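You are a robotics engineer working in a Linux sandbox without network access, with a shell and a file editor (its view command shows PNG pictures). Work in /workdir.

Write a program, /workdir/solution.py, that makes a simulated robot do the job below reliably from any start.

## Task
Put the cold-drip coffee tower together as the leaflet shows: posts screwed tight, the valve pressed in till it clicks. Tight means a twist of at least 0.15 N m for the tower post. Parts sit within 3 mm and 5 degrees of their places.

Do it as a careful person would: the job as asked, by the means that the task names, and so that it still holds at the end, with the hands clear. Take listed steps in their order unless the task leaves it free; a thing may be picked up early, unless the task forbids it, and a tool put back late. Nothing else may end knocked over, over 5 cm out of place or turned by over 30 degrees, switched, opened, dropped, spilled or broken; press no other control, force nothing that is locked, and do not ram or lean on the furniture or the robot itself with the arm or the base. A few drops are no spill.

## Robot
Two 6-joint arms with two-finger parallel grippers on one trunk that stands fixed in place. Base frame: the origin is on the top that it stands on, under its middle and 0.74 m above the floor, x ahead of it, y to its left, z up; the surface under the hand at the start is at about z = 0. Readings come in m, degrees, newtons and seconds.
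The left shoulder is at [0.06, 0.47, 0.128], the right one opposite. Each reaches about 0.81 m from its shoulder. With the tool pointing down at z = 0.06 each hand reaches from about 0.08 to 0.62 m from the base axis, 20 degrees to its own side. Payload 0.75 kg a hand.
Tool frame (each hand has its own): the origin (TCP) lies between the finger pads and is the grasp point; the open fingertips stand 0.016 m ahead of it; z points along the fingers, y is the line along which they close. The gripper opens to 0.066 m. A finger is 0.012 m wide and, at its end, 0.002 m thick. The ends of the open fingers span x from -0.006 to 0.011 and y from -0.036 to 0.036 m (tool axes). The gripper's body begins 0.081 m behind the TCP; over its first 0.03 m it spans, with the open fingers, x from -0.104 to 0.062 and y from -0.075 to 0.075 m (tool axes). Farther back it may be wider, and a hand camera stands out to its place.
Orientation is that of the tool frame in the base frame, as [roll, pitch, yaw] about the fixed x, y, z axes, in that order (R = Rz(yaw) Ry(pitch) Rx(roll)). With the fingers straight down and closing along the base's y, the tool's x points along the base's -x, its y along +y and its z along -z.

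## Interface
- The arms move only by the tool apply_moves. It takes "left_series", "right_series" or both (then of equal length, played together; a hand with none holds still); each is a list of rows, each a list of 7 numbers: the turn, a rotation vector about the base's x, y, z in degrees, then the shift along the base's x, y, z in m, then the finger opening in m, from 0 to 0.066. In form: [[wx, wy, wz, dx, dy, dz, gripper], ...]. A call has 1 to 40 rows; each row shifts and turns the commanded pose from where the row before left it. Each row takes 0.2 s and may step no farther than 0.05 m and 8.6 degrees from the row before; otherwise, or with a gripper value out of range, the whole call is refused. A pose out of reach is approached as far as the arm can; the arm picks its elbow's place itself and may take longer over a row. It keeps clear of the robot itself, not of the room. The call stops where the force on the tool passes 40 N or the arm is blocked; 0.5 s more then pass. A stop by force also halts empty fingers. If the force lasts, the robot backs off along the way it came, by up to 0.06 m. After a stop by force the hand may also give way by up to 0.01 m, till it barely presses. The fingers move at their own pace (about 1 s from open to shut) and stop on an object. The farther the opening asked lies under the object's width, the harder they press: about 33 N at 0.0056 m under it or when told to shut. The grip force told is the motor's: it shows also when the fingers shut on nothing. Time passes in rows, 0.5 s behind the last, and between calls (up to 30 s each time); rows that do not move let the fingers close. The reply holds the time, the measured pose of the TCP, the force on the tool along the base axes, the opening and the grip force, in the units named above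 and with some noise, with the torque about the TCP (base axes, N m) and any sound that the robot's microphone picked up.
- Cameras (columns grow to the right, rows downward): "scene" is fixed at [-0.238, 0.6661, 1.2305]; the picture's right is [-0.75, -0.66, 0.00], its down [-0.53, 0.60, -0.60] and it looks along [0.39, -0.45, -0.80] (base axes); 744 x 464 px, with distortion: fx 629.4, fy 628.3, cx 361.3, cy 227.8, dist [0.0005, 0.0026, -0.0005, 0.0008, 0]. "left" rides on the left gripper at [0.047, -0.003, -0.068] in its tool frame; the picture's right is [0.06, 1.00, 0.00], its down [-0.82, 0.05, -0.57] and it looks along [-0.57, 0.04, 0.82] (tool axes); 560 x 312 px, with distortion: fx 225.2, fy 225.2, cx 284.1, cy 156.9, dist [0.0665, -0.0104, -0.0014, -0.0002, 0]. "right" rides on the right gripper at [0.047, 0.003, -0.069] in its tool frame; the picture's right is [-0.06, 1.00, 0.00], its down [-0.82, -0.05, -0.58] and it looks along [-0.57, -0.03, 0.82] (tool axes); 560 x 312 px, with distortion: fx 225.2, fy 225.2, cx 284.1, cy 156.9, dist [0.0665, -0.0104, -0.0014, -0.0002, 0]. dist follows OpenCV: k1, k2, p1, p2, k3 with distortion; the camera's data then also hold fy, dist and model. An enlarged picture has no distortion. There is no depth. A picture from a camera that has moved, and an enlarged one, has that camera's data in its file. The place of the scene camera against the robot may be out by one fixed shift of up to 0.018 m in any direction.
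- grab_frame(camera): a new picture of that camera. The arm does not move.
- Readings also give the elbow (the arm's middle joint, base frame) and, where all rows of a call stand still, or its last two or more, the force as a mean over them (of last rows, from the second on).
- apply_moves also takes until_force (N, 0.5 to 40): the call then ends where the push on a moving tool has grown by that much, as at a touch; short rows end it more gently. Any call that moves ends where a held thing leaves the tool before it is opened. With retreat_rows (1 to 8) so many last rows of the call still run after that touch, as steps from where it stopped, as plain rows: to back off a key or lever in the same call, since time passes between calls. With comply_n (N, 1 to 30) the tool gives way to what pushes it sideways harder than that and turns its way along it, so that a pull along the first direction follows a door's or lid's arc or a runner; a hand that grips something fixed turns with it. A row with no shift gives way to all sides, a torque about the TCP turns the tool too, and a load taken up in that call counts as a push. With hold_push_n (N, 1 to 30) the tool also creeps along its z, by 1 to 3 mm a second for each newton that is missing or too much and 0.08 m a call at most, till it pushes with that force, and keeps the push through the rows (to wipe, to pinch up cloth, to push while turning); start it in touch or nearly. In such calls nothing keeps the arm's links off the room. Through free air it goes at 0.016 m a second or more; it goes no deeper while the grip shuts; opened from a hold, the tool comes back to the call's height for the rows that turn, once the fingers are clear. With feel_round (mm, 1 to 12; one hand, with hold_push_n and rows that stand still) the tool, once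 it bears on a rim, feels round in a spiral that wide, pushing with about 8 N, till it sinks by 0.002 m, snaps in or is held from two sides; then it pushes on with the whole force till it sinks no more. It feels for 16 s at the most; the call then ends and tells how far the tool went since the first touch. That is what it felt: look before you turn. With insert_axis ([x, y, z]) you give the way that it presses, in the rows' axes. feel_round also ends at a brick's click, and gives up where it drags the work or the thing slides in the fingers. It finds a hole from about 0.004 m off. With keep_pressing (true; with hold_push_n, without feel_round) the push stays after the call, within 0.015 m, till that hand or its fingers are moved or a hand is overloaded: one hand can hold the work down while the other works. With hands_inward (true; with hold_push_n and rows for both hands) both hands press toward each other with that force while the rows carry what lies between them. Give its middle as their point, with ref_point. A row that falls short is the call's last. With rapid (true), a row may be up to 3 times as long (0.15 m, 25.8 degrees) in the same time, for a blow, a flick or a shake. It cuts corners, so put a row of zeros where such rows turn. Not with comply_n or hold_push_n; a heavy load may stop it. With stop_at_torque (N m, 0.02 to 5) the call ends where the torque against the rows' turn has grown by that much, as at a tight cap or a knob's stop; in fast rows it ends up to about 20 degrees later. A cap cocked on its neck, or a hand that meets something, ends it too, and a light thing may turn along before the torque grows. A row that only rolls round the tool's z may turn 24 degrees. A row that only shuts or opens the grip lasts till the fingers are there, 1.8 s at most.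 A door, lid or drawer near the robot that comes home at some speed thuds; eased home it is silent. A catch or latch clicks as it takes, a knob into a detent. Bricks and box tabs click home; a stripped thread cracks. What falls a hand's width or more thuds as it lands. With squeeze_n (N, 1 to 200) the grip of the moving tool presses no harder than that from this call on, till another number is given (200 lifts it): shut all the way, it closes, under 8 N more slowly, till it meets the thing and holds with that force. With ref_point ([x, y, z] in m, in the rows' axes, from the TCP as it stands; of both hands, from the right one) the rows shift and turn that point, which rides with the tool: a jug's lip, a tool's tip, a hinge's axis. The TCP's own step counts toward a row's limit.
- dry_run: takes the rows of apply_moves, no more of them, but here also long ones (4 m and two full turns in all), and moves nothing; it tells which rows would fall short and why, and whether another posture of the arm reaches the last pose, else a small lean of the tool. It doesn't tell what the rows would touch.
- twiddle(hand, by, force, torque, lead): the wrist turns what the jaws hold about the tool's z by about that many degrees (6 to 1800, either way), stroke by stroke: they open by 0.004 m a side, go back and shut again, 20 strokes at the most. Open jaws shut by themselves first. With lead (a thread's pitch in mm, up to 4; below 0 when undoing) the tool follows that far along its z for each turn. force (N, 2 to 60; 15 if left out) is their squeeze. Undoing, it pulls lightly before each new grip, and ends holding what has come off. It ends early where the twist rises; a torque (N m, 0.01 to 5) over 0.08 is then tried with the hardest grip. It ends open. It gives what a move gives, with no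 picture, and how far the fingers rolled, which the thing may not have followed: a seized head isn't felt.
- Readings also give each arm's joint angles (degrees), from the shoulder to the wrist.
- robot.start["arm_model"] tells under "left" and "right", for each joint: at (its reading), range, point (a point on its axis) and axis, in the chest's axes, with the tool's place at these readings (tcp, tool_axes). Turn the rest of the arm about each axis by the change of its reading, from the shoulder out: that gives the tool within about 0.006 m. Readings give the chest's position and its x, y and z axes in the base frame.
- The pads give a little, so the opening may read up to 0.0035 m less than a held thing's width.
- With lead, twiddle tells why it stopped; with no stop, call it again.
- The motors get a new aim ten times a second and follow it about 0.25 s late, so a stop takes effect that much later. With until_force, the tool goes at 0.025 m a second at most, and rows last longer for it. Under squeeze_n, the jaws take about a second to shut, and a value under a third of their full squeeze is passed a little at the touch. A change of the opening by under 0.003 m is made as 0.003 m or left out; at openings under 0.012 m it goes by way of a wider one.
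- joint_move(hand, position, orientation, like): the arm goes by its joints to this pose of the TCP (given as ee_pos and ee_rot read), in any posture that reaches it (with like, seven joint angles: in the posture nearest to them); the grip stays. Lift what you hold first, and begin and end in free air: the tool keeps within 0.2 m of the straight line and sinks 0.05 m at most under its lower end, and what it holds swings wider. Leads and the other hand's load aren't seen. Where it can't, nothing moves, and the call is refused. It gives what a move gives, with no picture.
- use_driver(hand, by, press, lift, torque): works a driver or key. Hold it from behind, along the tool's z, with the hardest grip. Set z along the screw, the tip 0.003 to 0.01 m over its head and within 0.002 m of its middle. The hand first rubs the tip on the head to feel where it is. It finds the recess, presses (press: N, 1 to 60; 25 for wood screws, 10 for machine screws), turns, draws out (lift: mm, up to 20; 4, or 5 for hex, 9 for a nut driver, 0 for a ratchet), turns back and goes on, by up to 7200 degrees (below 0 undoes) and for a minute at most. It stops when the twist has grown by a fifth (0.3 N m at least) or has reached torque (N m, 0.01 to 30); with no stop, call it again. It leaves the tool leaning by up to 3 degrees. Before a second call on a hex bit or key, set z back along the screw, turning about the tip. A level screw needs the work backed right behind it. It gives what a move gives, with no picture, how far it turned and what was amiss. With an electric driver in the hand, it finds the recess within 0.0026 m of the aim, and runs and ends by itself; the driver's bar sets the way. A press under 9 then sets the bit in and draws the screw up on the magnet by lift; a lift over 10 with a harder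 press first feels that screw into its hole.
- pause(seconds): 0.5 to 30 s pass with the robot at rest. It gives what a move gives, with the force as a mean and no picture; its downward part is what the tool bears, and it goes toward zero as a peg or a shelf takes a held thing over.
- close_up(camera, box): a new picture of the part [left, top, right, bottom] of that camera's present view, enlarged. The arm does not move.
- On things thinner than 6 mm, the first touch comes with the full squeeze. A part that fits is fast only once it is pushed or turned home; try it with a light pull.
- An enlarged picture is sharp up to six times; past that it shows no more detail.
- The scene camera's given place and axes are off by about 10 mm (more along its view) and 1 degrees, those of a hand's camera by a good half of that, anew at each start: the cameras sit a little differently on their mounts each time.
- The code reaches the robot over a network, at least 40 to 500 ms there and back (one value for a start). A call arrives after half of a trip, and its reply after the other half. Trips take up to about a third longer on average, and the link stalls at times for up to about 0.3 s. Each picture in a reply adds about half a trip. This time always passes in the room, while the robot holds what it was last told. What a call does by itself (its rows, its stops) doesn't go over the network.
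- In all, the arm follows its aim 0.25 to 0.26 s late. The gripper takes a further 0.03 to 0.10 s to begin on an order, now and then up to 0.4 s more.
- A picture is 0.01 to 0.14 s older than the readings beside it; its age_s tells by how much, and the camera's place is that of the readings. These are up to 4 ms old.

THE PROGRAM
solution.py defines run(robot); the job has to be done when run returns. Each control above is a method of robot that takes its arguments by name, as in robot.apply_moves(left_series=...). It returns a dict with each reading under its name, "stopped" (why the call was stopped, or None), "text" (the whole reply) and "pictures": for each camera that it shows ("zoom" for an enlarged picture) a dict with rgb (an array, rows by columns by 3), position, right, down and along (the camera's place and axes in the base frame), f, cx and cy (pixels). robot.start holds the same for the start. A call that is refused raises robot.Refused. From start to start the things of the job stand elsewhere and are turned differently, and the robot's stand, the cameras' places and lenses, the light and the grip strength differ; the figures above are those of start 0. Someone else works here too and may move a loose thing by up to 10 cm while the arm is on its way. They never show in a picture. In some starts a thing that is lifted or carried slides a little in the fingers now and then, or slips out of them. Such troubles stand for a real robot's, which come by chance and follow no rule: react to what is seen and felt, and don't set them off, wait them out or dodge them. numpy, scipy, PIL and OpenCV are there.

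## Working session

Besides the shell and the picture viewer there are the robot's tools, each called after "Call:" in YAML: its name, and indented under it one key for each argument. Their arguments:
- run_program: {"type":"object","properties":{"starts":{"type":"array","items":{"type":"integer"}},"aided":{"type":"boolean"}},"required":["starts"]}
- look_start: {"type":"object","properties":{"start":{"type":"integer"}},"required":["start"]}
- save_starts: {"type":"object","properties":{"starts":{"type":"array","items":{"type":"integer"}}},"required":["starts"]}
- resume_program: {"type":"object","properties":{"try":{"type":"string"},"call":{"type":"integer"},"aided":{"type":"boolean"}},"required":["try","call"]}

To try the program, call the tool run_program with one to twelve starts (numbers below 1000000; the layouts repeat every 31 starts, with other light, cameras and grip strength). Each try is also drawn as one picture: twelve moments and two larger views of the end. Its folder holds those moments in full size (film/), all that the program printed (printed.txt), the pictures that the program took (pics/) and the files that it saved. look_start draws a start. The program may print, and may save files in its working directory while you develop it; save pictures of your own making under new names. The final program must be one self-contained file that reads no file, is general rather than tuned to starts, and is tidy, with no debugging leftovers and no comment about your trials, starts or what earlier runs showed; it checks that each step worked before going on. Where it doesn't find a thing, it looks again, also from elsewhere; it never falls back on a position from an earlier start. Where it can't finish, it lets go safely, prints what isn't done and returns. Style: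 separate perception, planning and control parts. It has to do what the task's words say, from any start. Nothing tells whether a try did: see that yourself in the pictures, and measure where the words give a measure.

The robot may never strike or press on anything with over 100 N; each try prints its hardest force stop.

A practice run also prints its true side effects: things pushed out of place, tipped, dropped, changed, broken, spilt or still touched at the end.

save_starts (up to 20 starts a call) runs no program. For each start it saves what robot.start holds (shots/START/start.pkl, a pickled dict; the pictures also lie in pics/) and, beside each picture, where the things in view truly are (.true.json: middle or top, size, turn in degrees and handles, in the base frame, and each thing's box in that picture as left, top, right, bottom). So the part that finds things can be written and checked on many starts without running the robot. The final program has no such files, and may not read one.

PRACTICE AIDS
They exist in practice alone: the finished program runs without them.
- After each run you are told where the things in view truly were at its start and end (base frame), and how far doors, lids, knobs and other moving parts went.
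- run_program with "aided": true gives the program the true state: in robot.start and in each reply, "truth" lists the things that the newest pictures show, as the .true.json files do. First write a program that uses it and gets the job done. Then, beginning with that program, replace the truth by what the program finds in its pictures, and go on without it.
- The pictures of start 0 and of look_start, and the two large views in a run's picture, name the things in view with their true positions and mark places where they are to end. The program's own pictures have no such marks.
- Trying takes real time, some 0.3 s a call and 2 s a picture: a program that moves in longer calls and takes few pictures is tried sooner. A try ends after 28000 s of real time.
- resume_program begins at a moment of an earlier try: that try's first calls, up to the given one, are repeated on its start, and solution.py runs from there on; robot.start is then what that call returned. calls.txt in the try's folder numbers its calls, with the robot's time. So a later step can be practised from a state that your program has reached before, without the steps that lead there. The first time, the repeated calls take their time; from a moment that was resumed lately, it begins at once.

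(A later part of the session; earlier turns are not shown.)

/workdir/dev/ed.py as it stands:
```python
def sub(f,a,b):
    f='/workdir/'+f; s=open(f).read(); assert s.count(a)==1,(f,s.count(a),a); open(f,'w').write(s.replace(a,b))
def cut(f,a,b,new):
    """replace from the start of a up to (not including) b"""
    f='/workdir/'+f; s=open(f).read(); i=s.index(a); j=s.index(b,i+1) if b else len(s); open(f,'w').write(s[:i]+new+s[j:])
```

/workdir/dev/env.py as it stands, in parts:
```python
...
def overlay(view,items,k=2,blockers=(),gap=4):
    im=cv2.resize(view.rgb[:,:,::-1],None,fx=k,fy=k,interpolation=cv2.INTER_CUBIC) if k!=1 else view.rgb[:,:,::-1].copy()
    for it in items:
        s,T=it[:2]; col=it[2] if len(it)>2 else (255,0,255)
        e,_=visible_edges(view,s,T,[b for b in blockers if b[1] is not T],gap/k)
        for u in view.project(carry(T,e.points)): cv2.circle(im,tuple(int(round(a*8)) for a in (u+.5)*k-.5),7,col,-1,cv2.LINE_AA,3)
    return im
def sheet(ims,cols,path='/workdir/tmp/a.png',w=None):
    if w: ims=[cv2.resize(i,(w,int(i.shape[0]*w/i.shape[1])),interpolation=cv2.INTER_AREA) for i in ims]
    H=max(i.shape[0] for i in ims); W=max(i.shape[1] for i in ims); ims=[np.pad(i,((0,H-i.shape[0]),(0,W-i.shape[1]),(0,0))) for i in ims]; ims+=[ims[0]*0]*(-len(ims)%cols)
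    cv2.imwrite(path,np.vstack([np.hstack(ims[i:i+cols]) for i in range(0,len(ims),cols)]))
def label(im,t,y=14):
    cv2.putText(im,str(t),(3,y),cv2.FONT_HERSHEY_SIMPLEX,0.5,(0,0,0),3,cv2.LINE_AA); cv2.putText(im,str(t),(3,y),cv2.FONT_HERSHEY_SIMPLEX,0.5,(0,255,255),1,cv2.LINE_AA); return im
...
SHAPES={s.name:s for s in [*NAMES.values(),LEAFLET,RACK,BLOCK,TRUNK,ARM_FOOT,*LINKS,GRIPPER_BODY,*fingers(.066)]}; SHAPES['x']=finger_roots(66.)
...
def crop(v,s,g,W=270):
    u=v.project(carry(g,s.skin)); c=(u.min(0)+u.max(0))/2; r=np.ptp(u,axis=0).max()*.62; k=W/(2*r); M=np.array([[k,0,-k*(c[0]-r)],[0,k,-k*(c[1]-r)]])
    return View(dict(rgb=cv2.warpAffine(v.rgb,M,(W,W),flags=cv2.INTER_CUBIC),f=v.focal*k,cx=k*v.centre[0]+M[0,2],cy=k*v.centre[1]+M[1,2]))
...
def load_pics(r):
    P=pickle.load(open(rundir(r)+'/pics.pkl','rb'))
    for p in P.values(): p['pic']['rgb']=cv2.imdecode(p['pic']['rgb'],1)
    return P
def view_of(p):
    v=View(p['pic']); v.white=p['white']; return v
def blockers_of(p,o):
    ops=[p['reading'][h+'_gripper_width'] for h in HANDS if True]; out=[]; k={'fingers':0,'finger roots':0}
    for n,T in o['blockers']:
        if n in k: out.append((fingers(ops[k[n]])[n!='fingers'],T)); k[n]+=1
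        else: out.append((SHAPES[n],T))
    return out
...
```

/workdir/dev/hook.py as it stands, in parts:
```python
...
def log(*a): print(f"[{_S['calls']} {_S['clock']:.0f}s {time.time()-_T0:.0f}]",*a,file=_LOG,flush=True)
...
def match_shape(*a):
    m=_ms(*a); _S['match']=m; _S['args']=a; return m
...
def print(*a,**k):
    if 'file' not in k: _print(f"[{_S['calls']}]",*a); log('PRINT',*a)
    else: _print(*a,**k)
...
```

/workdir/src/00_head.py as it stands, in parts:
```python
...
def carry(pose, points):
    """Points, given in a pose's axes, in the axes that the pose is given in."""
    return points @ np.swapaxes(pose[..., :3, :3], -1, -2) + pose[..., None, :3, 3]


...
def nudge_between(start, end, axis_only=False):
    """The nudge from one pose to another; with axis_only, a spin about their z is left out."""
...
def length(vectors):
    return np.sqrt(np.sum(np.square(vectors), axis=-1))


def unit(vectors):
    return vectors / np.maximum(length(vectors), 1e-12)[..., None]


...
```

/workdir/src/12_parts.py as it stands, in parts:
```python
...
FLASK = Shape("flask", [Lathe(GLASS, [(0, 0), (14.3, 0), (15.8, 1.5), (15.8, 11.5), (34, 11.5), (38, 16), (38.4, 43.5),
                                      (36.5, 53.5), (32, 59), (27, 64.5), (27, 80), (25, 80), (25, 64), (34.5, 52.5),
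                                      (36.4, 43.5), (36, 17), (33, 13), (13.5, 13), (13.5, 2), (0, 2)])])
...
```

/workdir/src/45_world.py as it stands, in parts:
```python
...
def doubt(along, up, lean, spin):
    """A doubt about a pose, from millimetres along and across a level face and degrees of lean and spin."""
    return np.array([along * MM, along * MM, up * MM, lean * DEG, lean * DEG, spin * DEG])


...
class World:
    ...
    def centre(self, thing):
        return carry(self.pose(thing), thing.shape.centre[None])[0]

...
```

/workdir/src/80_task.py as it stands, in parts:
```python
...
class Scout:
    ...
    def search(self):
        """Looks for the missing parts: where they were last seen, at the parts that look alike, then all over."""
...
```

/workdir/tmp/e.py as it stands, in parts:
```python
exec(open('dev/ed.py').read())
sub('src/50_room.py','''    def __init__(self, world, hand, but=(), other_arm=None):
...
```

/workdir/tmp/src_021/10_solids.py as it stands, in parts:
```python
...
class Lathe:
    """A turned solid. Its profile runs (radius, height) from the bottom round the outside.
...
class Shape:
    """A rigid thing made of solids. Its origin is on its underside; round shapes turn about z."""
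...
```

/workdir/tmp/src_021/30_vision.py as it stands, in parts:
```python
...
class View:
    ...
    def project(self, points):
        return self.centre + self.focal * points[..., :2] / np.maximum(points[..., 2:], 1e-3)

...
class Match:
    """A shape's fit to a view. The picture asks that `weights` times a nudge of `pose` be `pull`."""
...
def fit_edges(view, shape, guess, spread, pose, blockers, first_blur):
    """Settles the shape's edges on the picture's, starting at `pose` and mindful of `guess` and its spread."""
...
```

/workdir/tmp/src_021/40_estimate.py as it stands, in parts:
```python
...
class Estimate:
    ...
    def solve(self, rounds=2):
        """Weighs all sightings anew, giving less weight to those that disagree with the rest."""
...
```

View /workdir/tmp/a.png

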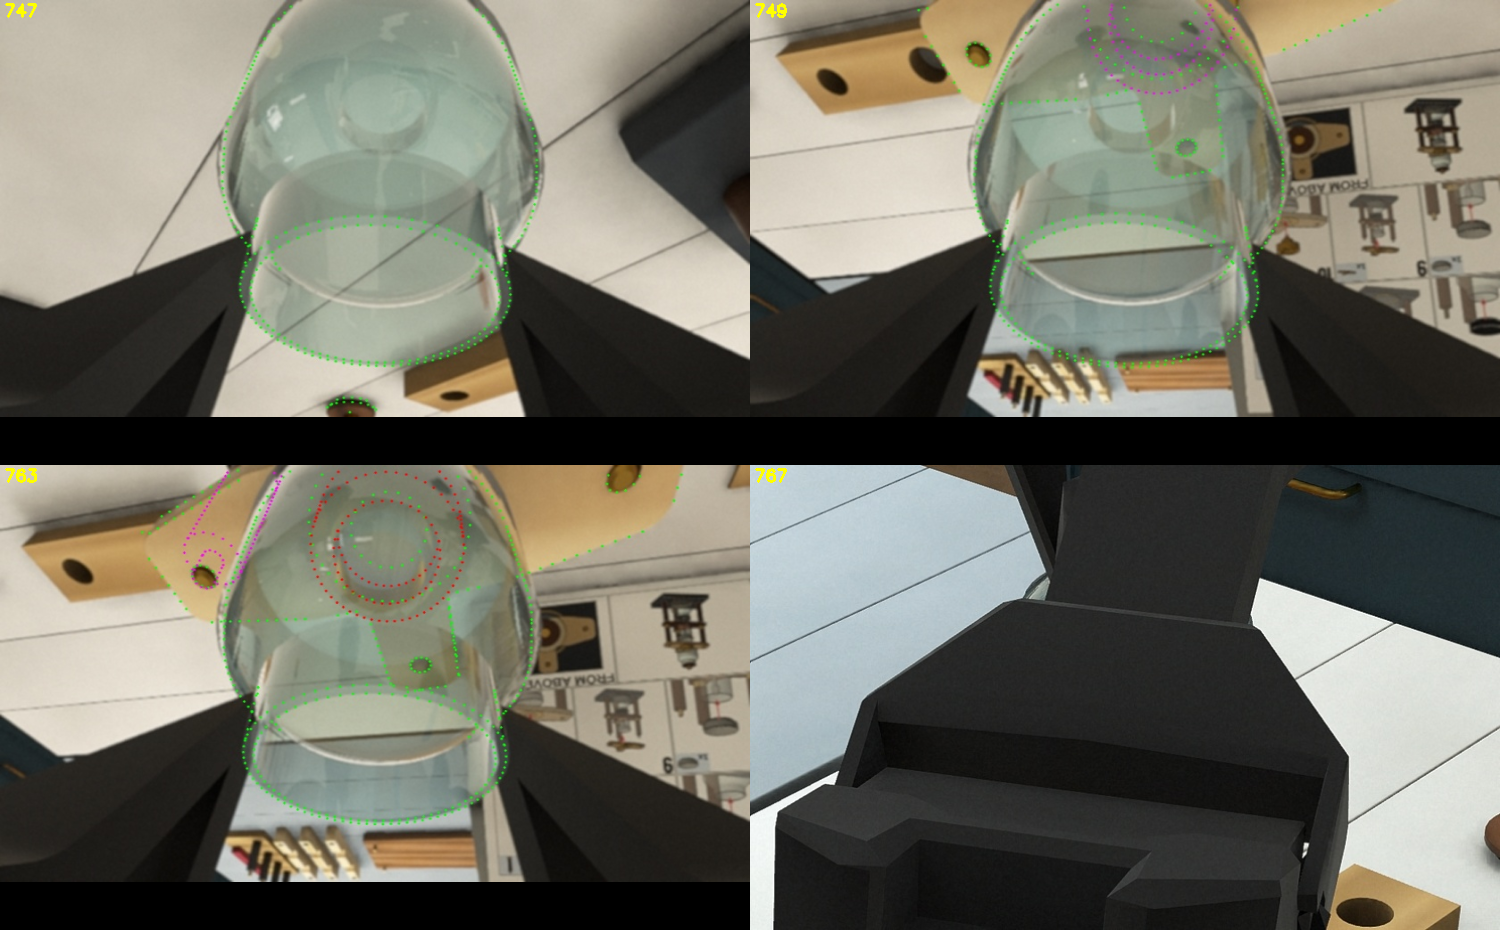

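```bash
cd /workdir && cat > dev/inhand.py <<'E'
import sys,glob,re,numpy as np
for d in sorted(sum([glob.glob(f'/workdir/runs/{r}*') for r in sys.argv[1:]],[])):
    cur=None; out=[]
    def flush():
        if cur and len(cur[1])>1:
            a=np.array(cur[1]); dev=np.abs(a-a[0]).max(0)
            if dev[:3].max()>1.2 or dev[3:].max()>1.5 or np.abs(a[0,3:]).max()>2 or np.abs(a[0,:3]).max()>2.5: out.append(f"  {cur[0]} first {a[0]} last {a[-1]} n={len(a)}")
    for l in open(d+'/log.txt'):
        if '  take ' in l: flush(); cur=(re.sub(r' \d+s \d+\] +take',']',l.split('(')[0]).strip(),[])
        m=re.search(r'in hand \[(.*?)\] \[(.*?)\]',l)
        if m and cur: cur[1].append([float(x) for x in (m.group(1)+' '+m.group(2)).split()])
    flush(); print(d.split('/')[-1]); print('\n'.join(out))
E
python3 dev/inhand.py 020 021 022 023
```

```text
020_start0

021_start0

021_start13
  [34] left carafe 64 first [ 0.2  0.4 -1.2  0.1  0.2 -0. ] last [ 0.5  0.5  0.2  0.7 -0.6 -0. ] n=4
022_start0
  [33] right carafe 64 first [ 0.1  0.3 -3.   0.1  0.3  0. ] last [-0.1  0.3 -1.2  0.6 -0.3  0.1] n=4
  [129] right post 74 first [ 1.7  0.2 -1.3  0.5  0.1 -0. ] last [ 1.3  0.2 -1.5  0.1  0.7 -0. ] n=6
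  [227] right post 74 first [-0.3  0.  -1.4  0.3 -0.3 -0. ] last [-0.4  0.1 -3.5  1.2 -0.5 -0. ] n=4
  [321] right post 74 first [ 0.4  0.1  0.4 -0.4 -0.   0. ] last [ 0.6  0.1 -1.9 -0.8  0.4  0. ] n=4
022_start13
  [34] left carafe 64 first [ 1.3  0.2 -0.1  0.1  0.2 -0. ] last [ 1.1  0.1  2.4  0.3 -2.5 -0. ] n=4
  [125] left post 74 first [-1.1  0.1  1.6 -0.  -0.7  0. ] last [-1.4  0.1 -2.   0.1 -0.8 -0. ] n=4
  [379] right post 74 first [-1.3 -0.   2.8  0.2  0.9 -0.2] last [-0.7 -0.1  2.7 -0.2  1.8  0.2] n=4
  [636] left filter stone 38.5 first [ 1.2  0.2 -3.3  0.2 -0.3  0.1] last [ 1.5  0.2 -3.3  0.1 -0.4  0. ] n=4
  [879] right flask 73 first [-1.8 -0.5  4.   0.   0.4 -0. ] last [ 4.8 -0.6  7.7 -0.2  8.4  0.3] n=4
023_start1
  [50] left carafe 64 first [ 0.1 -0.1 -1.6 -0.2  0.5  0. ] last [ 0.2  0.3  2.5 -0.5  0.5  0. ] n=4
  [419] right post 74 first [ 0.6 -0.  -0.3 -0.6  0.3  0.2] last [ 0.2 -0.1  2.7 -0.2  2.4  0.1] n=4
023_start2
  [120] right post 74 first [ 0.3  0.2 -0.4 -0.3  0.1  0.2] last [-0.9  0.   0.8 -0.4  1.   0.2] n=4
  [227] right post 74 first [ 0.4  0.3 -0.1 -0.2 -0.6  0.1] last [-1.1  0.2  1.  -0.4  2.5  0.2] n=4
  [468] right cup 64 first [-1.4  0.6 -2.2  0.9 -1.4 -1. ] last [-1.1 -0.1 -0.8  0.6 -0.7 -0.7] n=4
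  [506] right filter stone 38.5 first [ 0.2  0.1  0.2 -0.1 -0.   0. ] last [ 0.1  0.2  0.4 -0.2  1.8  0.1] n=4
  [656] right flask 73 first [-2.  -1.1  2.1 -0.1  0.2  0.2] last [-1.6 -1.3  1.8 -0.1  2.7  0.2] n=4
023_start3
  [161] right post 74 first [-0.7  0.  -1.2 -0.5 -0.4  0.2] last [-1.4  0.1 -0.5 -0.4  3.4  0.2] n=6
  [352] left post 74 first [ 2.4 -0.1  0.2 -0.6 -0.3  0.2] last [ 2.7 -0.1 -0.3 -0.7  1.6  0.2] n=6
  [686] right cup 64 first [ 0.9  0.3 -3.5 -0.3 -0.3 -0.2] last [ 0.7  0.2 -4.2 -0.2 -1.4 -0.1] n=4
023_start4
  [134] left post 74 first [ 0.4 -0.  -0.3  0.1 -0.3 -0. ] last [-1.3  0.1  1.2  1.   1.4 -0.2] n=4
  [238] right post 74 first [-1.6  0.2  1.3  0.3  1.1 -0.1] last [-0.3  0.3  2.5 -0.7  0.1  0.2] n=4
  [729] left flask 73 first [-1.3 -0.1 -0.6 -0.8 -0.5  0.3] last [-2.6  0.1 -0.3  0.5  2.4 -0.2] n=23
  [978] right lid 23 first [ 0.1  0.3 -1.   0.1  0.4 -0.1] last [-0.4  0.2 -0.6 -0.1  2.4  0.1] n=4
```

```bash
cd /workdir && cat > tmp/t2.py <<'E'
exec(open('/workdir/dev/env.py').read())
P=load_pics('023_start4')
print([ (t['name'],t['size']) for t in P[747]['truth'] if 'flask' in t['name'] or 'carafe' in t['name'] or 'cup' in t['name']])
ims=[]
for n in (738,747,935,937):
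    p=P[n]; v=view_of(p); o=[o for o in p['obs'] if o['shape']=='flask'][0]
    im=overlay(v,[(FLASK,o['pose'],(0,0,255))],k=3,gap=30); u=v.project(carry(o['pose'],FLASK.centre[None]))[0]*3
    x=int(np.clip(u[0]-400,0,im.shape[1]-800)); ims.append(label(im[:,x:x+800][:880].copy(),n))
sheet(ims,2,w=750)
E
python3 tmp/t2.py; cat dev/fitprof.py | head -50
```

```text
[('coffee carafe', [0.082, 0.082, 0.072]), ('carafe funnel', [0.058, 0.058, 0.02]), ('grounds cup', [0.054, 0.054, 0.074]), ('water flask', [0.076, 0.076, 0.08]), ('flask lid', [0.056, 0.056, 0.027])]
exec(open('/workdir/dev/env.py').read())
MODELS={
'lid':(dict(rp=22.8,c=1.5,zd=8,zt=13,rk=9,zk=28.5,ck=1.3),lambda p:Shape('lid',[Lathe(WALNUT,[(0,0),(p['rp']-p['c'],0),(p['rp'],p['c']),(p['rp'],p['zd']),(28,p['zd']),(28,p['zt']),(p['rk'],p['zt'],BRASS),(p['rk'],p['zk']-p['ck']),(p['rk']-p['ck'],p['zk']),(0,p['zk'])])])),
'flask':(dict(rp=15.8,z1=10,r1=34,z2=16,rb=38,z3=42,r4=35,z4=54,z5=64,zf=3,zi=13),lambda p:Shape('flask',[Lathe(GLASS,[(0,0),(p['rp']-1.5,0),(p['rp'],1.5),(p['rp'],p['z1']),(p['r1'],p['z1']),(p['rb'],p['z2']),(p['rb'],p['z3']),(p['r4'],p['z4']),(27,p['z5']),(27,80),(25,80),(25,p['z5']-1),(p['r4']-2,p['z4']-1),(p['rb']-2,p['z3']),(p['rb']-2,p['z2']+1),(p['r1']-1,p['zi']),(p['rp']-2.3,p['zi']),(p['rp']-2.3,p['zf']),(0,p['zf'])])])),
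'valve':(dict(r0=2,r1=5,z1=8,z2=12,rp=12.5,z3=24,ri=16.8,zf=29),lambda p:Shape('valve',[Lathe(BRASS,[(0,0),(p['r0'],0),(p['r1'],p['z1']),(p['r1'],p['z2']),(p['rp']-1.2,p['z2']),(p['rp'],p['z2']+1.2),(p['rp'],p['z3']),(24,p['z3']),(24,40),(p['ri'],40),(p['ri'],p['zf']),(0,p['zf'])])])),
'post':(dict(zc=14,zs=88,rp=4,zt=100,c=1),lambda p:Shape('post',[Lathe(BRASS,[(0,0),(11,0),(11,p['zc'],WALNUT),(11,p['zs']),(p['rp'],p['zs'],BRASS),(p['rp'],p['zt']-p['c']),(p['rp']-p['c'],p['zt']),(0,p['zt'])])],WALNUT)),
'filter stone':(dict(zd=5,rs=3,zk=29,rk=6,zt=43),lambda p:Shape('filter stone',[Lathe(CLAY,[(0,0),(23,0),(23,p['zd']),(p['rs'],p['zd'],PLAIN),(p['rs'],p['zk']),(p['rk'],p['zk'],STEEL),(p['rk'],p['zt']),(0,p['zt'])])])),
'cup':(dict(rb=19,z1=18,zi=21.5,ri=17,zf=3),lambda p:Shape('cup',[Lathe(GLASS,[(0,0),(p['rb']-1.5,0),(p['rb'],1.5),(p['rb'],p['z1']),(27,p['z1']),(27,74),(25,74),(25,p['zi']),(p['ri'],p['zi']),(p['ri'],p['zf']),(0,p['zf'])])])),
'sprinkler dish':(dict(rb=22.8,z1=7,zt=20,ri=28.9,zf=12),lambda p:Shape('sprinkler dish',[Lathe(STEEL,[(0,0),(p['rb']-1.5,0),(p['rb'],1.5),(p['rb'],p['z1']),(29,p['z1']),(29,p['zt']),(p['ri'],p['zt']),(0,p['zf'])])])),
'carafe':(dict(rb=41,z1=36,z2=54,zf=3),lambda p:Shape('carafe',[Lathe(GLASS,[(0,0),(p['rb'],0),(p['rb'],p['z1']),(27,p['z2']),(27,72),(25,72),(25,p['z2']-1),(p['rb']-2,p['z1']-1),(p['rb']-2,p['zf']),(0,p['zf'])])])),
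}
MODELS['lid']=(dict(r0=20,rp=22.3,c=3,zd=8,zt=13,rk=9,zk=29,ck=1.3,e=.8),lambda p:Shape('lid',[Lathe(WALNUT,[(0,0),(p['r0'],0),(p['rp'],p['c']),(p['rp'],p['zd']),(28,p['zd']),(28,p['zt']-p['e']),(28-p['e'],p['zt']),(p['rk'],p['zt'],BRASS),(p['rk'],p['zk']-p['ck']),(p['rk']-p['ck'],p['zk']),(0,p['zk'])])]))
MODELS['flask']=(dict(rp=15.8,z1=11,r1=34,z2=16,r2=38,rb=38.5,z3=42,r4=36.5,z4=53,r5=32,z5=60,z6=65,zf=3,zi=13,ri=13.5),lambda p:Shape('flask',[Lathe(GLASS,[(0,0),(p['rp']-1.5,0),(p['rp'],1.5),(p['rp'],p['z1']),(p['r1'],p['z1']),(p['r2'],p['z2']),(p['rb'],p['z3']),(p['r4'],p['z4']),(p['r5'],p['z5']),(27,p['z6']),(27,80),(25,80),(25,p['z6']-1),(p['r4']-2,p['z4']-1),(p['rb']-2,p['z3']),(p['r2']-2,p['z2']+1),(p['r1']-1,p['zi']),(p['ri'],p['zi']),(p['ri'],p['zf']),(0,p['zf'])])]))
MODELS['carafe']=(dict(r0=39.5,z0=2,rb=41,z1=35,r2=36,z2=46,z3=57,zf=5,ri=39),lambda p:Shape('carafe',[Lathe(GLASS,[(0,0),(p['r0'],0),(p['rb'],p['z0']),(p['rb'],p['z1']),(p['r2'],p['z2']),(27,p['z3']),(27,72),(25,72),(25,p['z3']-1),(p['ri'],p['z1']),(p['ri'],p['zf']),(0,p['zf'])])]))
runs=sys.argv[1].split(','); PP=[load_pics(r) for r in runs]
for name in sys.argv[2:]:
    obs=[]
    for P in PP:
        for k,p in P.items():
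            for o in p['obs'][:3]:
                if o['shape']==name and o['support']>.45 and p['pic']['f']/o['pose'][2,3]>2200: obs.append((p,o))
    obs=obs[::max(1,len(obs)//26)]
    obs=[(view_of(p),o['pose'],[b for b in blockers_of(p,o) if length(b[1][:3,3]-o['pose'][:3,3])<.15]) for p,o in obs]
    par,mk=MODELS[name]; S=np.diag(doubt(1.5,1.5,1.5,1.5))**2
    def ev(p,upd=False):
        s=mk(p); v=[]
        for i,(view,T,b) in enumerate(obs):
            m=fit_edges(view,s,T,S,T,b,2.0); v.append(m.support if m else .4)
            if upd and m: obs[i]=(view,m.pose,b)
        return np.mean(v)
    t=time.time(); s0=np.mean([(fit_edges(v,SHAPES[name],T,S,T,b,2.0) or Match(0,0,0,.4,0)).support for v,T,b in obs]); ev(par,True); best=ev(par)
    for step in (1.5,1,.5):
        for k in par:
            for sg in (1,-1):
                ok=False
                while True:
                    q=dict(par); q[k]=round(q[k]+sg*step,1)
                    if q[k]<=0.2: break
                    e=ev(q)
                    if e>best+.003: best,par,ok=e,q,True
                    else: break
                if ok: ev(par,True); best=ev(par); break
    print(name,len(obs),'%.3f -> %.3f'%(s0,best),par,'%.0fs'%(time.time()-t),flush=True)
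    s=mk(par); ims=[]
    for view,T,b in obs[::max(1,len(obs)//4)][:4]:
        v=crop(view,s,T,370); ims.append(overlay(v,[(s,T)],1,b,7))
    sheet(ims,4,f'/workdir/tmp/fit_{name[:4]}.png')
```

View /workdir/tmp/a.png

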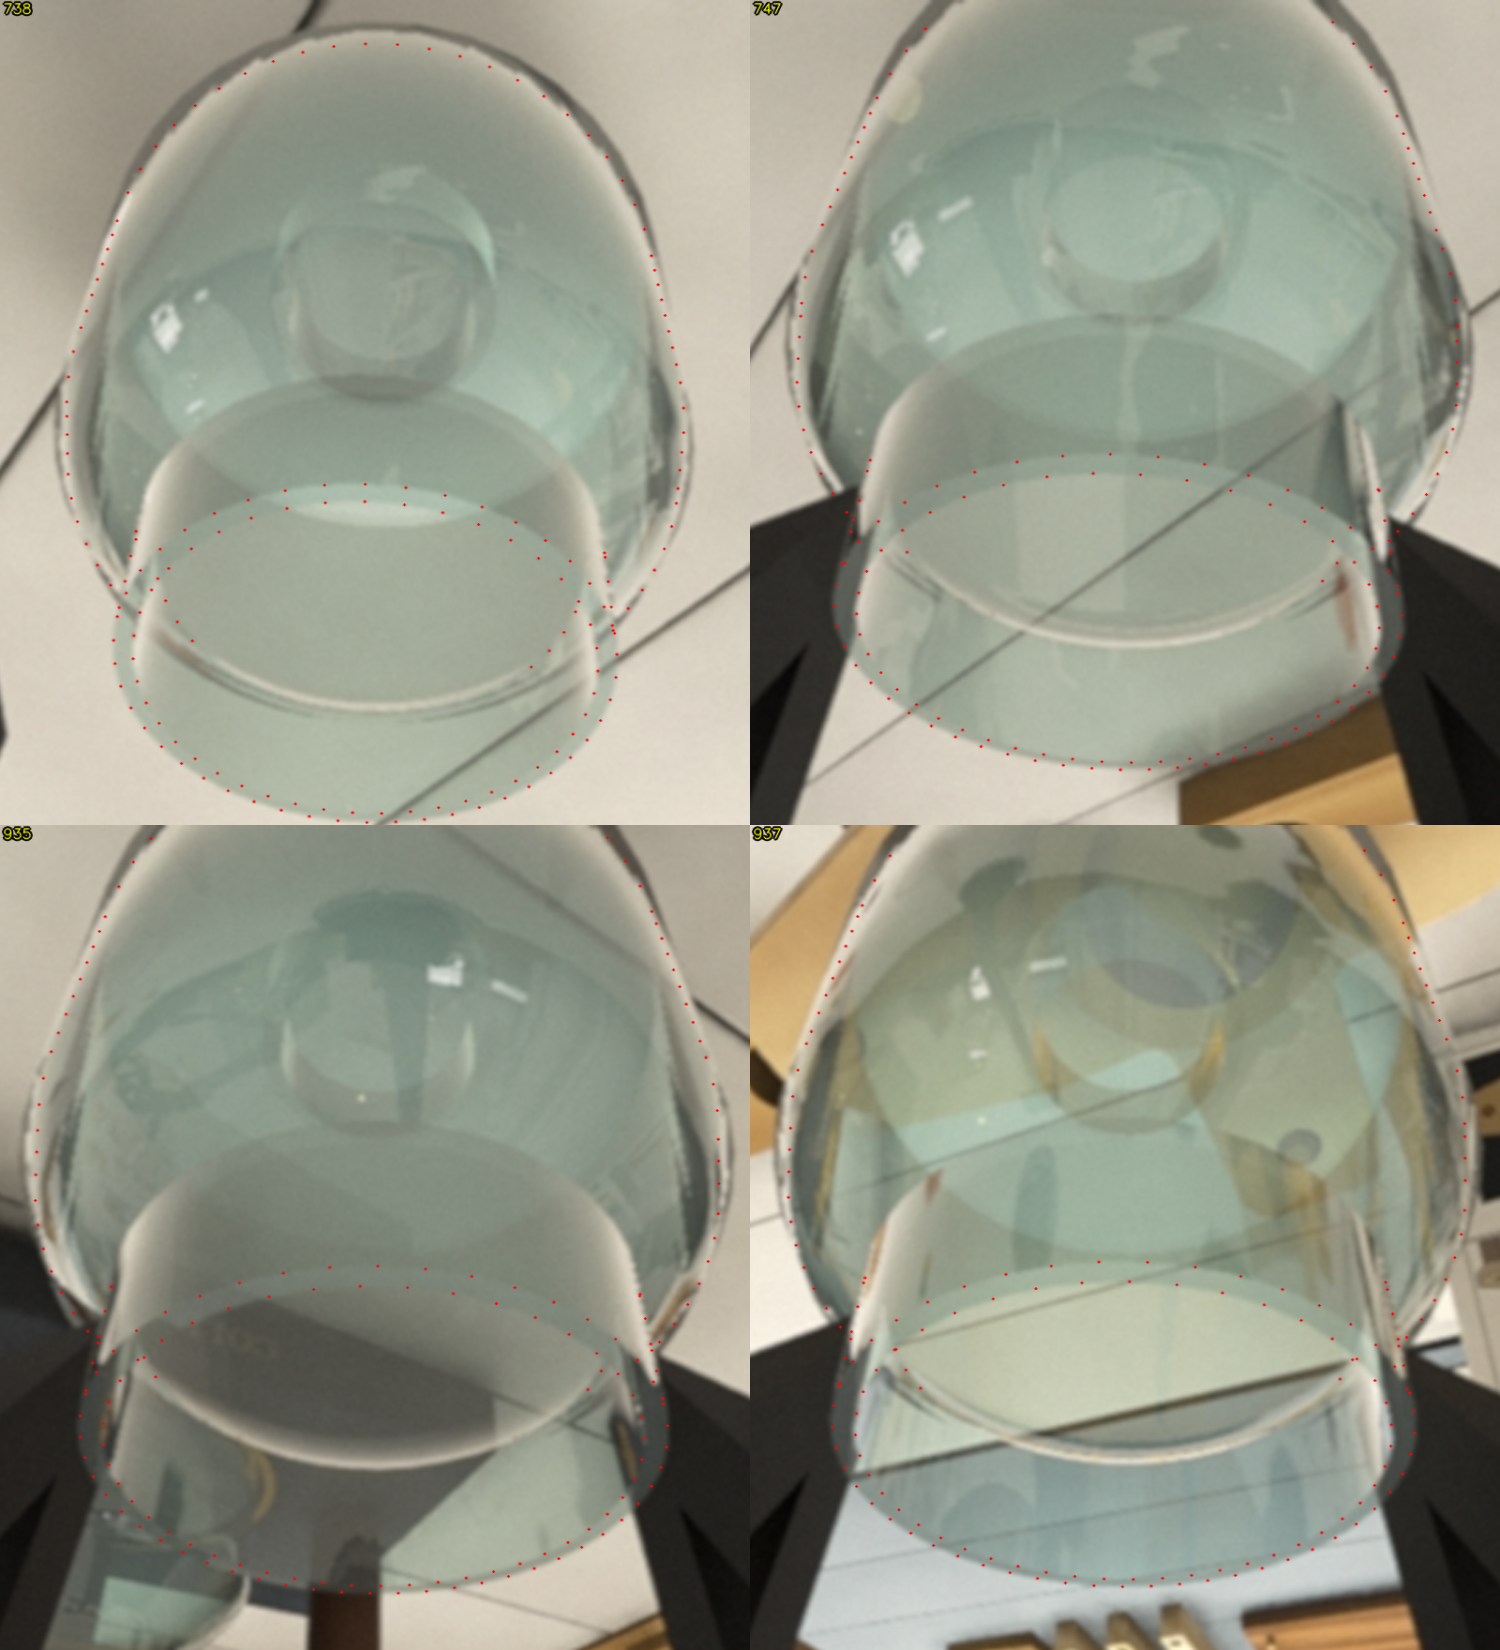

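```bash
cd /workdir && cat > tmp/t3.py <<'E'
exec(open('/workdir/dev/env.py').read())
ims=[]
for r in ('023_start1','023_start2','023_start4','022_start0'):
    P=load_pics(r); c=[]
    for n,p in P.items():
        for o in p['obs']:
            if o['shape']=='flask' and o['verdict'] and not o['held']:
                T=o['pose']; side=abs(unit(T[:3,3])@T[:3,2]); c.append((p['pic']['f']/T[2,3]*(1.2-side),n,o))
    for s,n,o in sorted(c,key=lambda x:-x[0])[:1]:
        v=crop(view_of(P[n]),FLASK,o['pose'],740); ims.append(label(overlay(v,[(FLASK,o['pose'],(0,0,255))],1,gap=22),f'{r} {n}'))
sheet(ims,2)
E
python3 tmp/t3.py
```

```text
(no output)
```

View /workdir/tmp/a.png

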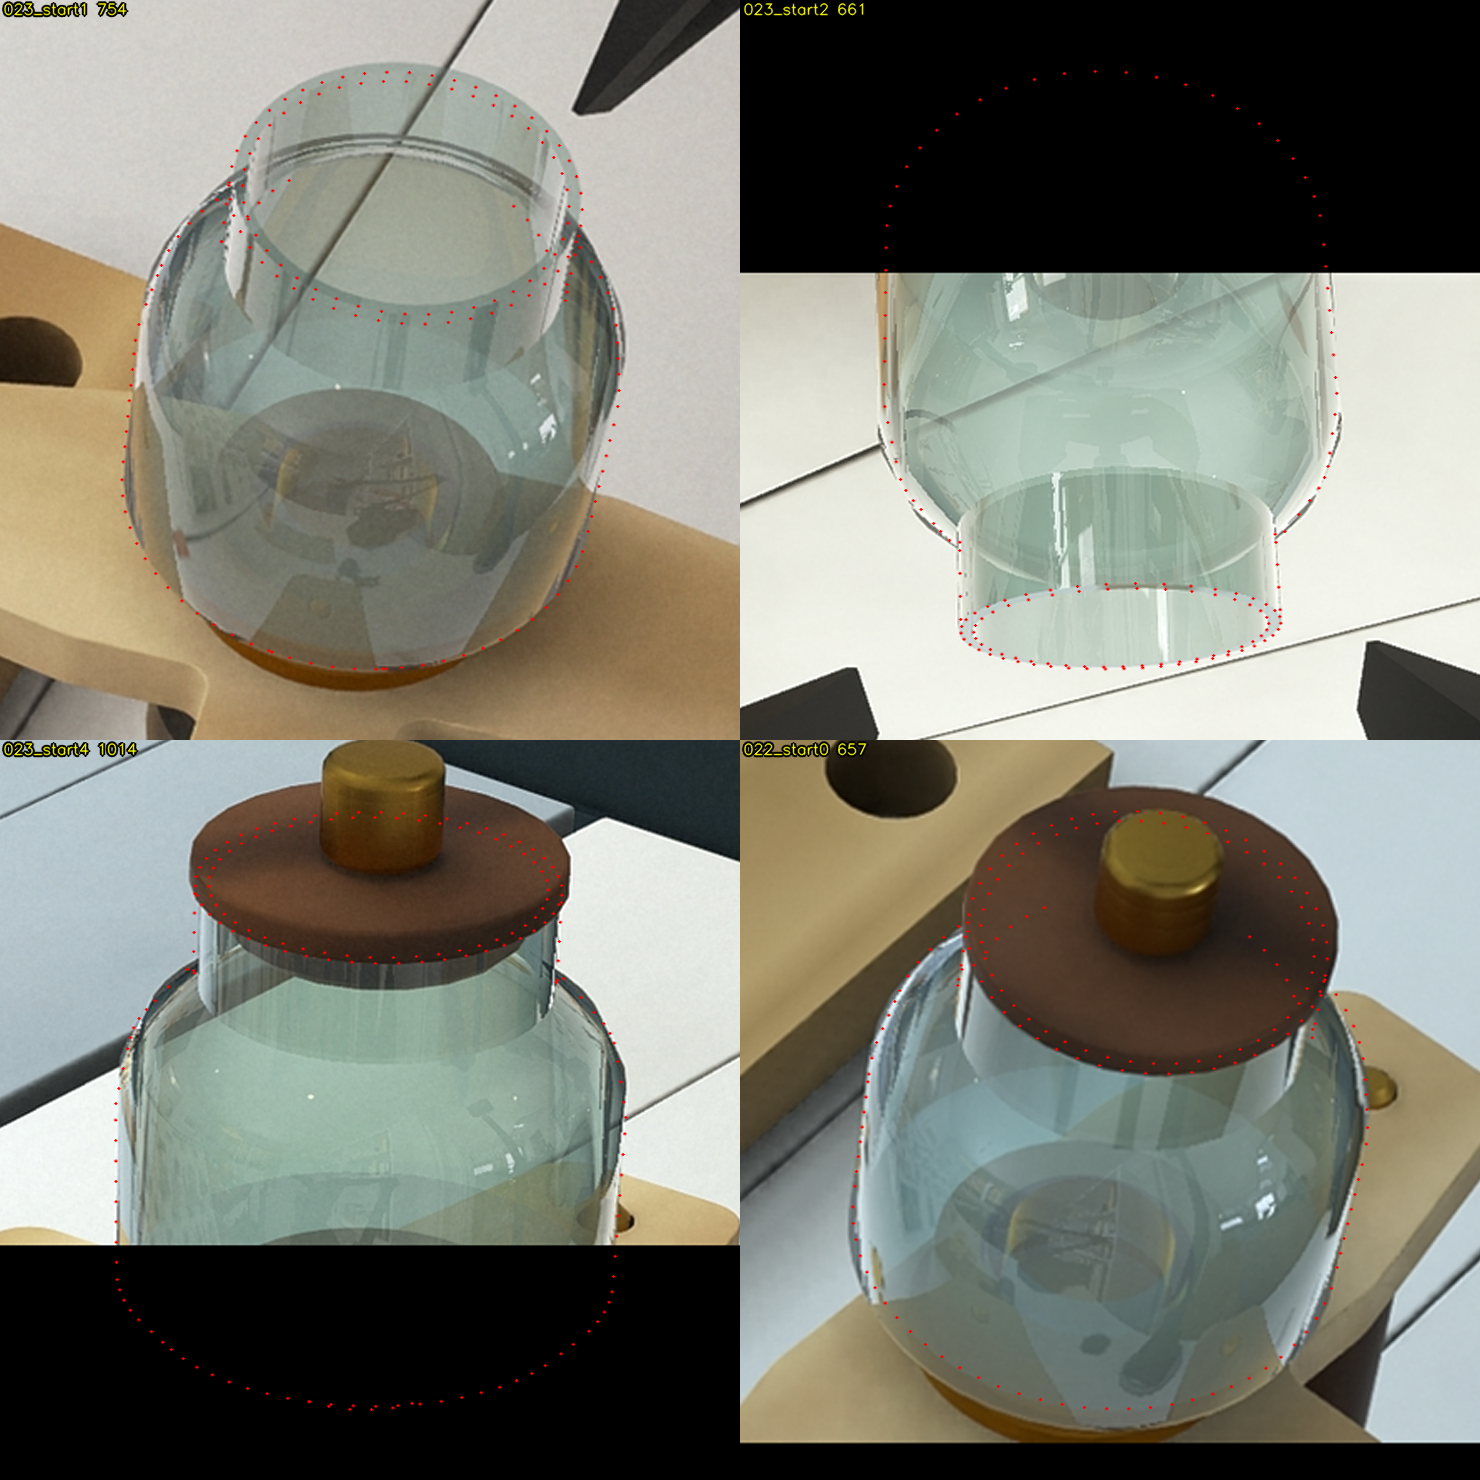

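```bash
cd /workdir && cat > tmp/t4.py <<'E'
exec(open('/workdir/dev/env.py').read())
from multiprocessing import Pool
obs=[]
for r in ('023_start1','023_start2','023_start4','022_start0','022_start13'):
    L=[]
    for k,p in load_pics(r).items():
        for o in p['obs']:
            if o['shape']=='flask' and o['support']>.5 and p['pic']['f']/o['pose'][2,3]>2000: L.append((p,o)); break
    obs+=L[::max(1,len(L)//9)]
obs=[(view_of(p),o['pose'],[b for b in blockers_of(p,o) if length(b[1][:3,3]-o['pose'][:3,3])<.15]) for p,o in obs]
def mk(r1,z1,z2,rb,z3,z5): return Shape('flask',[Lathe(GLASS,[(0,0),(14.3,0),(15.8,1.5),(15.8,z1),(r1,z1),(rb,z2),(rb,z3),(27,z5),(27,80),(25,80),(25,z5-1),(rb-2,z3-1),(rb-2,z2+1),(r1-1,z1+2),(13.5,z1+2),(13.5,2),(0,2)])])
S=np.diag(doubt(1.5,1.5,1.5,1.5))**2
def ev(a):
    s=mk(*a) if a else FLASK; return np.mean([(fit_edges(v,s,T,S,T,b,3.0) or Match(0,0,0,.4,0)).support for v,T,b in obs])
print(len(obs),ev(None),os.cpu_count())
G=[(36,11.5,14,rb,z3,z5) for rb in (38,39) for z3 in (46,49,52,55) for z5 in (60,62,64,66)]
with Pool(4) as p: R=p.map(ev,G)
for g,x in sorted(zip(G,R),key=lambda t:-t[1])[:8]: print(g,round(x,3))
b=G[int(np.argmax(R))]
G=[(r1,z1,z2,*b[3:]) for r1,z1,z2 in ((37.5,10,10.5),(37.5,12,12.5),(37.5,14,14.5),(34,10,14),(34,12,16),(30,10,14),(20,11,14),(20,11,17),(36,9,12),(36,8,10))]
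with Pool(4) as p: R=p.map(ev,G)
for g,x in sorted(zip(G,R),key=lambda t:-t[1])[:8]: print(g,round(x,3))
E
time python3 tmp/t4.py
```

```text
64 0.8085109924190137 2
(36, 11.5, 14, 38, 49, 64) 0.813
(36, 11.5, 14, 38, 49, 66) 0.813
(36, 11.5, 14, 38, 52, 64) 0.803
(36, 11.5, 14, 38, 52, 66) 0.8
(36, 11.5, 14, 38, 46, 64) 0.799
(36, 11.5, 14, 39, 49, 64) 0.797
(36, 11.5, 14, 38, 46, 66) 0.797
(36, 11.5, 14, 39, 46, 64) 0.792
(34, 10, 14, 38, 49, 64) 0.814
(30, 10, 14, 38, 49, 64) 0.814
(20, 11, 14, 38, 49, 64) 0.814
(37.5, 12, 12.5, 38, 49, 64) 0.812
(34, 12, 16, 38, 49, 64) 0.802
(37.5, 14, 14.5, 38, 49, 64) 0.8
(36, 9, 12, 38, 49, 64) 0.799
(37.5, 10, 10.5, 38, 49, 64) 0.799
real	0m31.281s
user	0m54.785s
sys	0m0.607s
```

```bash
cd /workdir && python3 - <<'E'
exec(open('dev/ed.py').read())
cut('src/12_parts.py','FLASK = ','LID = ','''FLASK = Shape("flask", [Lathe(GLASS, [(0, 0), (14.3, 0), (15.8, 1.5), (15.8, 11), (34, 11), (38, 14), (38, 49.5),
                                      (27, 64.5), (27, 80), (25, 80), (25, 64), (36, 49), (36, 15), (33, 13),
                                      (13.5, 13), (13.5, 2), (0, 2)])])
''')
E
cat > tmp/t5.py <<'E'
exec(open('/workdir/dev/env.py').read())
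for r in ('023_start1','023_start2','023_start4','022_start13'):
    for k,p in load_pics(r).items():
        if p['name']=='scene': continue
        for o in p['obs'][:1]:
            if not o['held']: continue
            v=view_of(p); s=SHAPES[o['shape']]; b=blockers_of(p,o); res=[]
            for f in (.35,1):
                S=o['spread']*f*f; m=match_shape(v,s,o['guess'],S,b)
                if m is None: break
                I=m.weights.T@m.weights; d0=nudge_between(o['guess'],m.pose)
                d=np.linalg.solve(I+np.linalg.inv(S),m.weights.T@(m.pull+m.weights@d0)); res.append((m.support,d))
            if len(res)==2:
                e=res[1][1]-res[0][1]
                if length(e[:3])>.0012 or abs(res[0][0]-res[1][0])>.03: print(r[4:],k,o['shape'],'sup %.2f %.2f'%(res[0][0],res[1][0]),'tight %.1f loose %.1f diff %.1f'%(length(res[0][1][:3])*1e3,length(res[1][1][:3])*1e3,length(e[:3])*1e3))
E
python3 tmp/t5.py
```

```text
start1 434 post sup 0.78 0.87 tight 0.8 loose 2.3 diff 1.6
start1 576 filter stone sup 0.70 0.76 tight 2.5 loose 3.4 diff 0.9
start1 594 filter stone sup 0.66 0.63 tight 0.2 loose 1.2 diff 1.0
start2 482 cup sup 0.78 0.84 tight 1.6 loose 2.4 diff 2.2
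start2 484 cup sup 0.61 0.90 tight 1.8 loose 1.8 diff 2.6
start2 487 cup sup 0.92 0.87 tight 0.7 loose 0.5 diff 1.2
start2 502 cup sup 0.92 0.85 tight 1.7 loose 0.9 diff 2.2
start2 669 flask sup 0.82 0.87 tight 1.1 loose 2.4 diff 3.4
start2 671 flask sup 0.85 0.81 tight 0.5 loose 2.7 diff 2.3
start4 79 funnel sup 0.70 0.35 tight 0.1 loose 3.2 diff 3.2
start4 100 funnel sup 0.73 0.49 tight 0.1 loose 0.7 diff 0.7
start4 749 flask sup 0.66 0.62 tight 0.2 loose 3.1 diff 3.1
start4 763 flask sup 0.56 0.65 tight 1.1 loose 2.3 diff 1.3
start4 766 flask sup 0.66 0.61 tight 1.4 loose 1.3 diff 2.6
start4 777 flask sup 0.57 0.60 tight 0.4 loose 0.6 diff 0.3
start4 780 flask sup 0.73 0.63 tight 1.8 loose 1.0 diff 2.8
start4 795 flask sup 0.68 0.60 tight 1.8 loose 1.2 diff 2.8
start4 805 flask sup 0.58 0.63 tight 0.6 loose 1.4 diff 0.8
start4 808 flask sup 0.59 0.62 tight 0.7 loose 1.1 diff 0.6
start4 819 flask sup 0.73 0.62 tight 3.0 loose 1.5 diff 3.2
start4 826 flask sup 0.70 0.61 tight 1.6 loose 2.0 diff 3.4
start4 842 flask sup 0.70 0.59 tight 1.9 loose 0.8 diff 2.7
start4 852 flask sup 0.68 0.61 tight 1.9 loose 0.6 diff 1.9
start4 861 flask sup 0.66 0.60 tight 1.3 loose 0.8 diff 1.8
start4 887 flask sup 0.60 0.55 tight 0.6 loose 0.2 diff 0.6
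start13 50 carafe sup 0.79 0.82 tight 1.1 loose 1.1 diff 0.2
start13 139 post sup 0.76 0.88 tight 0.2 loose 3.2 diff 3.4
start13 293 post sup 0.64 0.85 tight 3.3 loose 5.1 diff 4.0
start13 895 flask sup 0.43 0.72 tight 2.7 loose 12.1 diff 14.7
start13 897 flask sup 0.85 0.72 tight 0.4 loose 7.9 diff 7.6
start13 911 flask sup 0.90 0.82 tight 1.8 loose 1.5 diff 0.5
```

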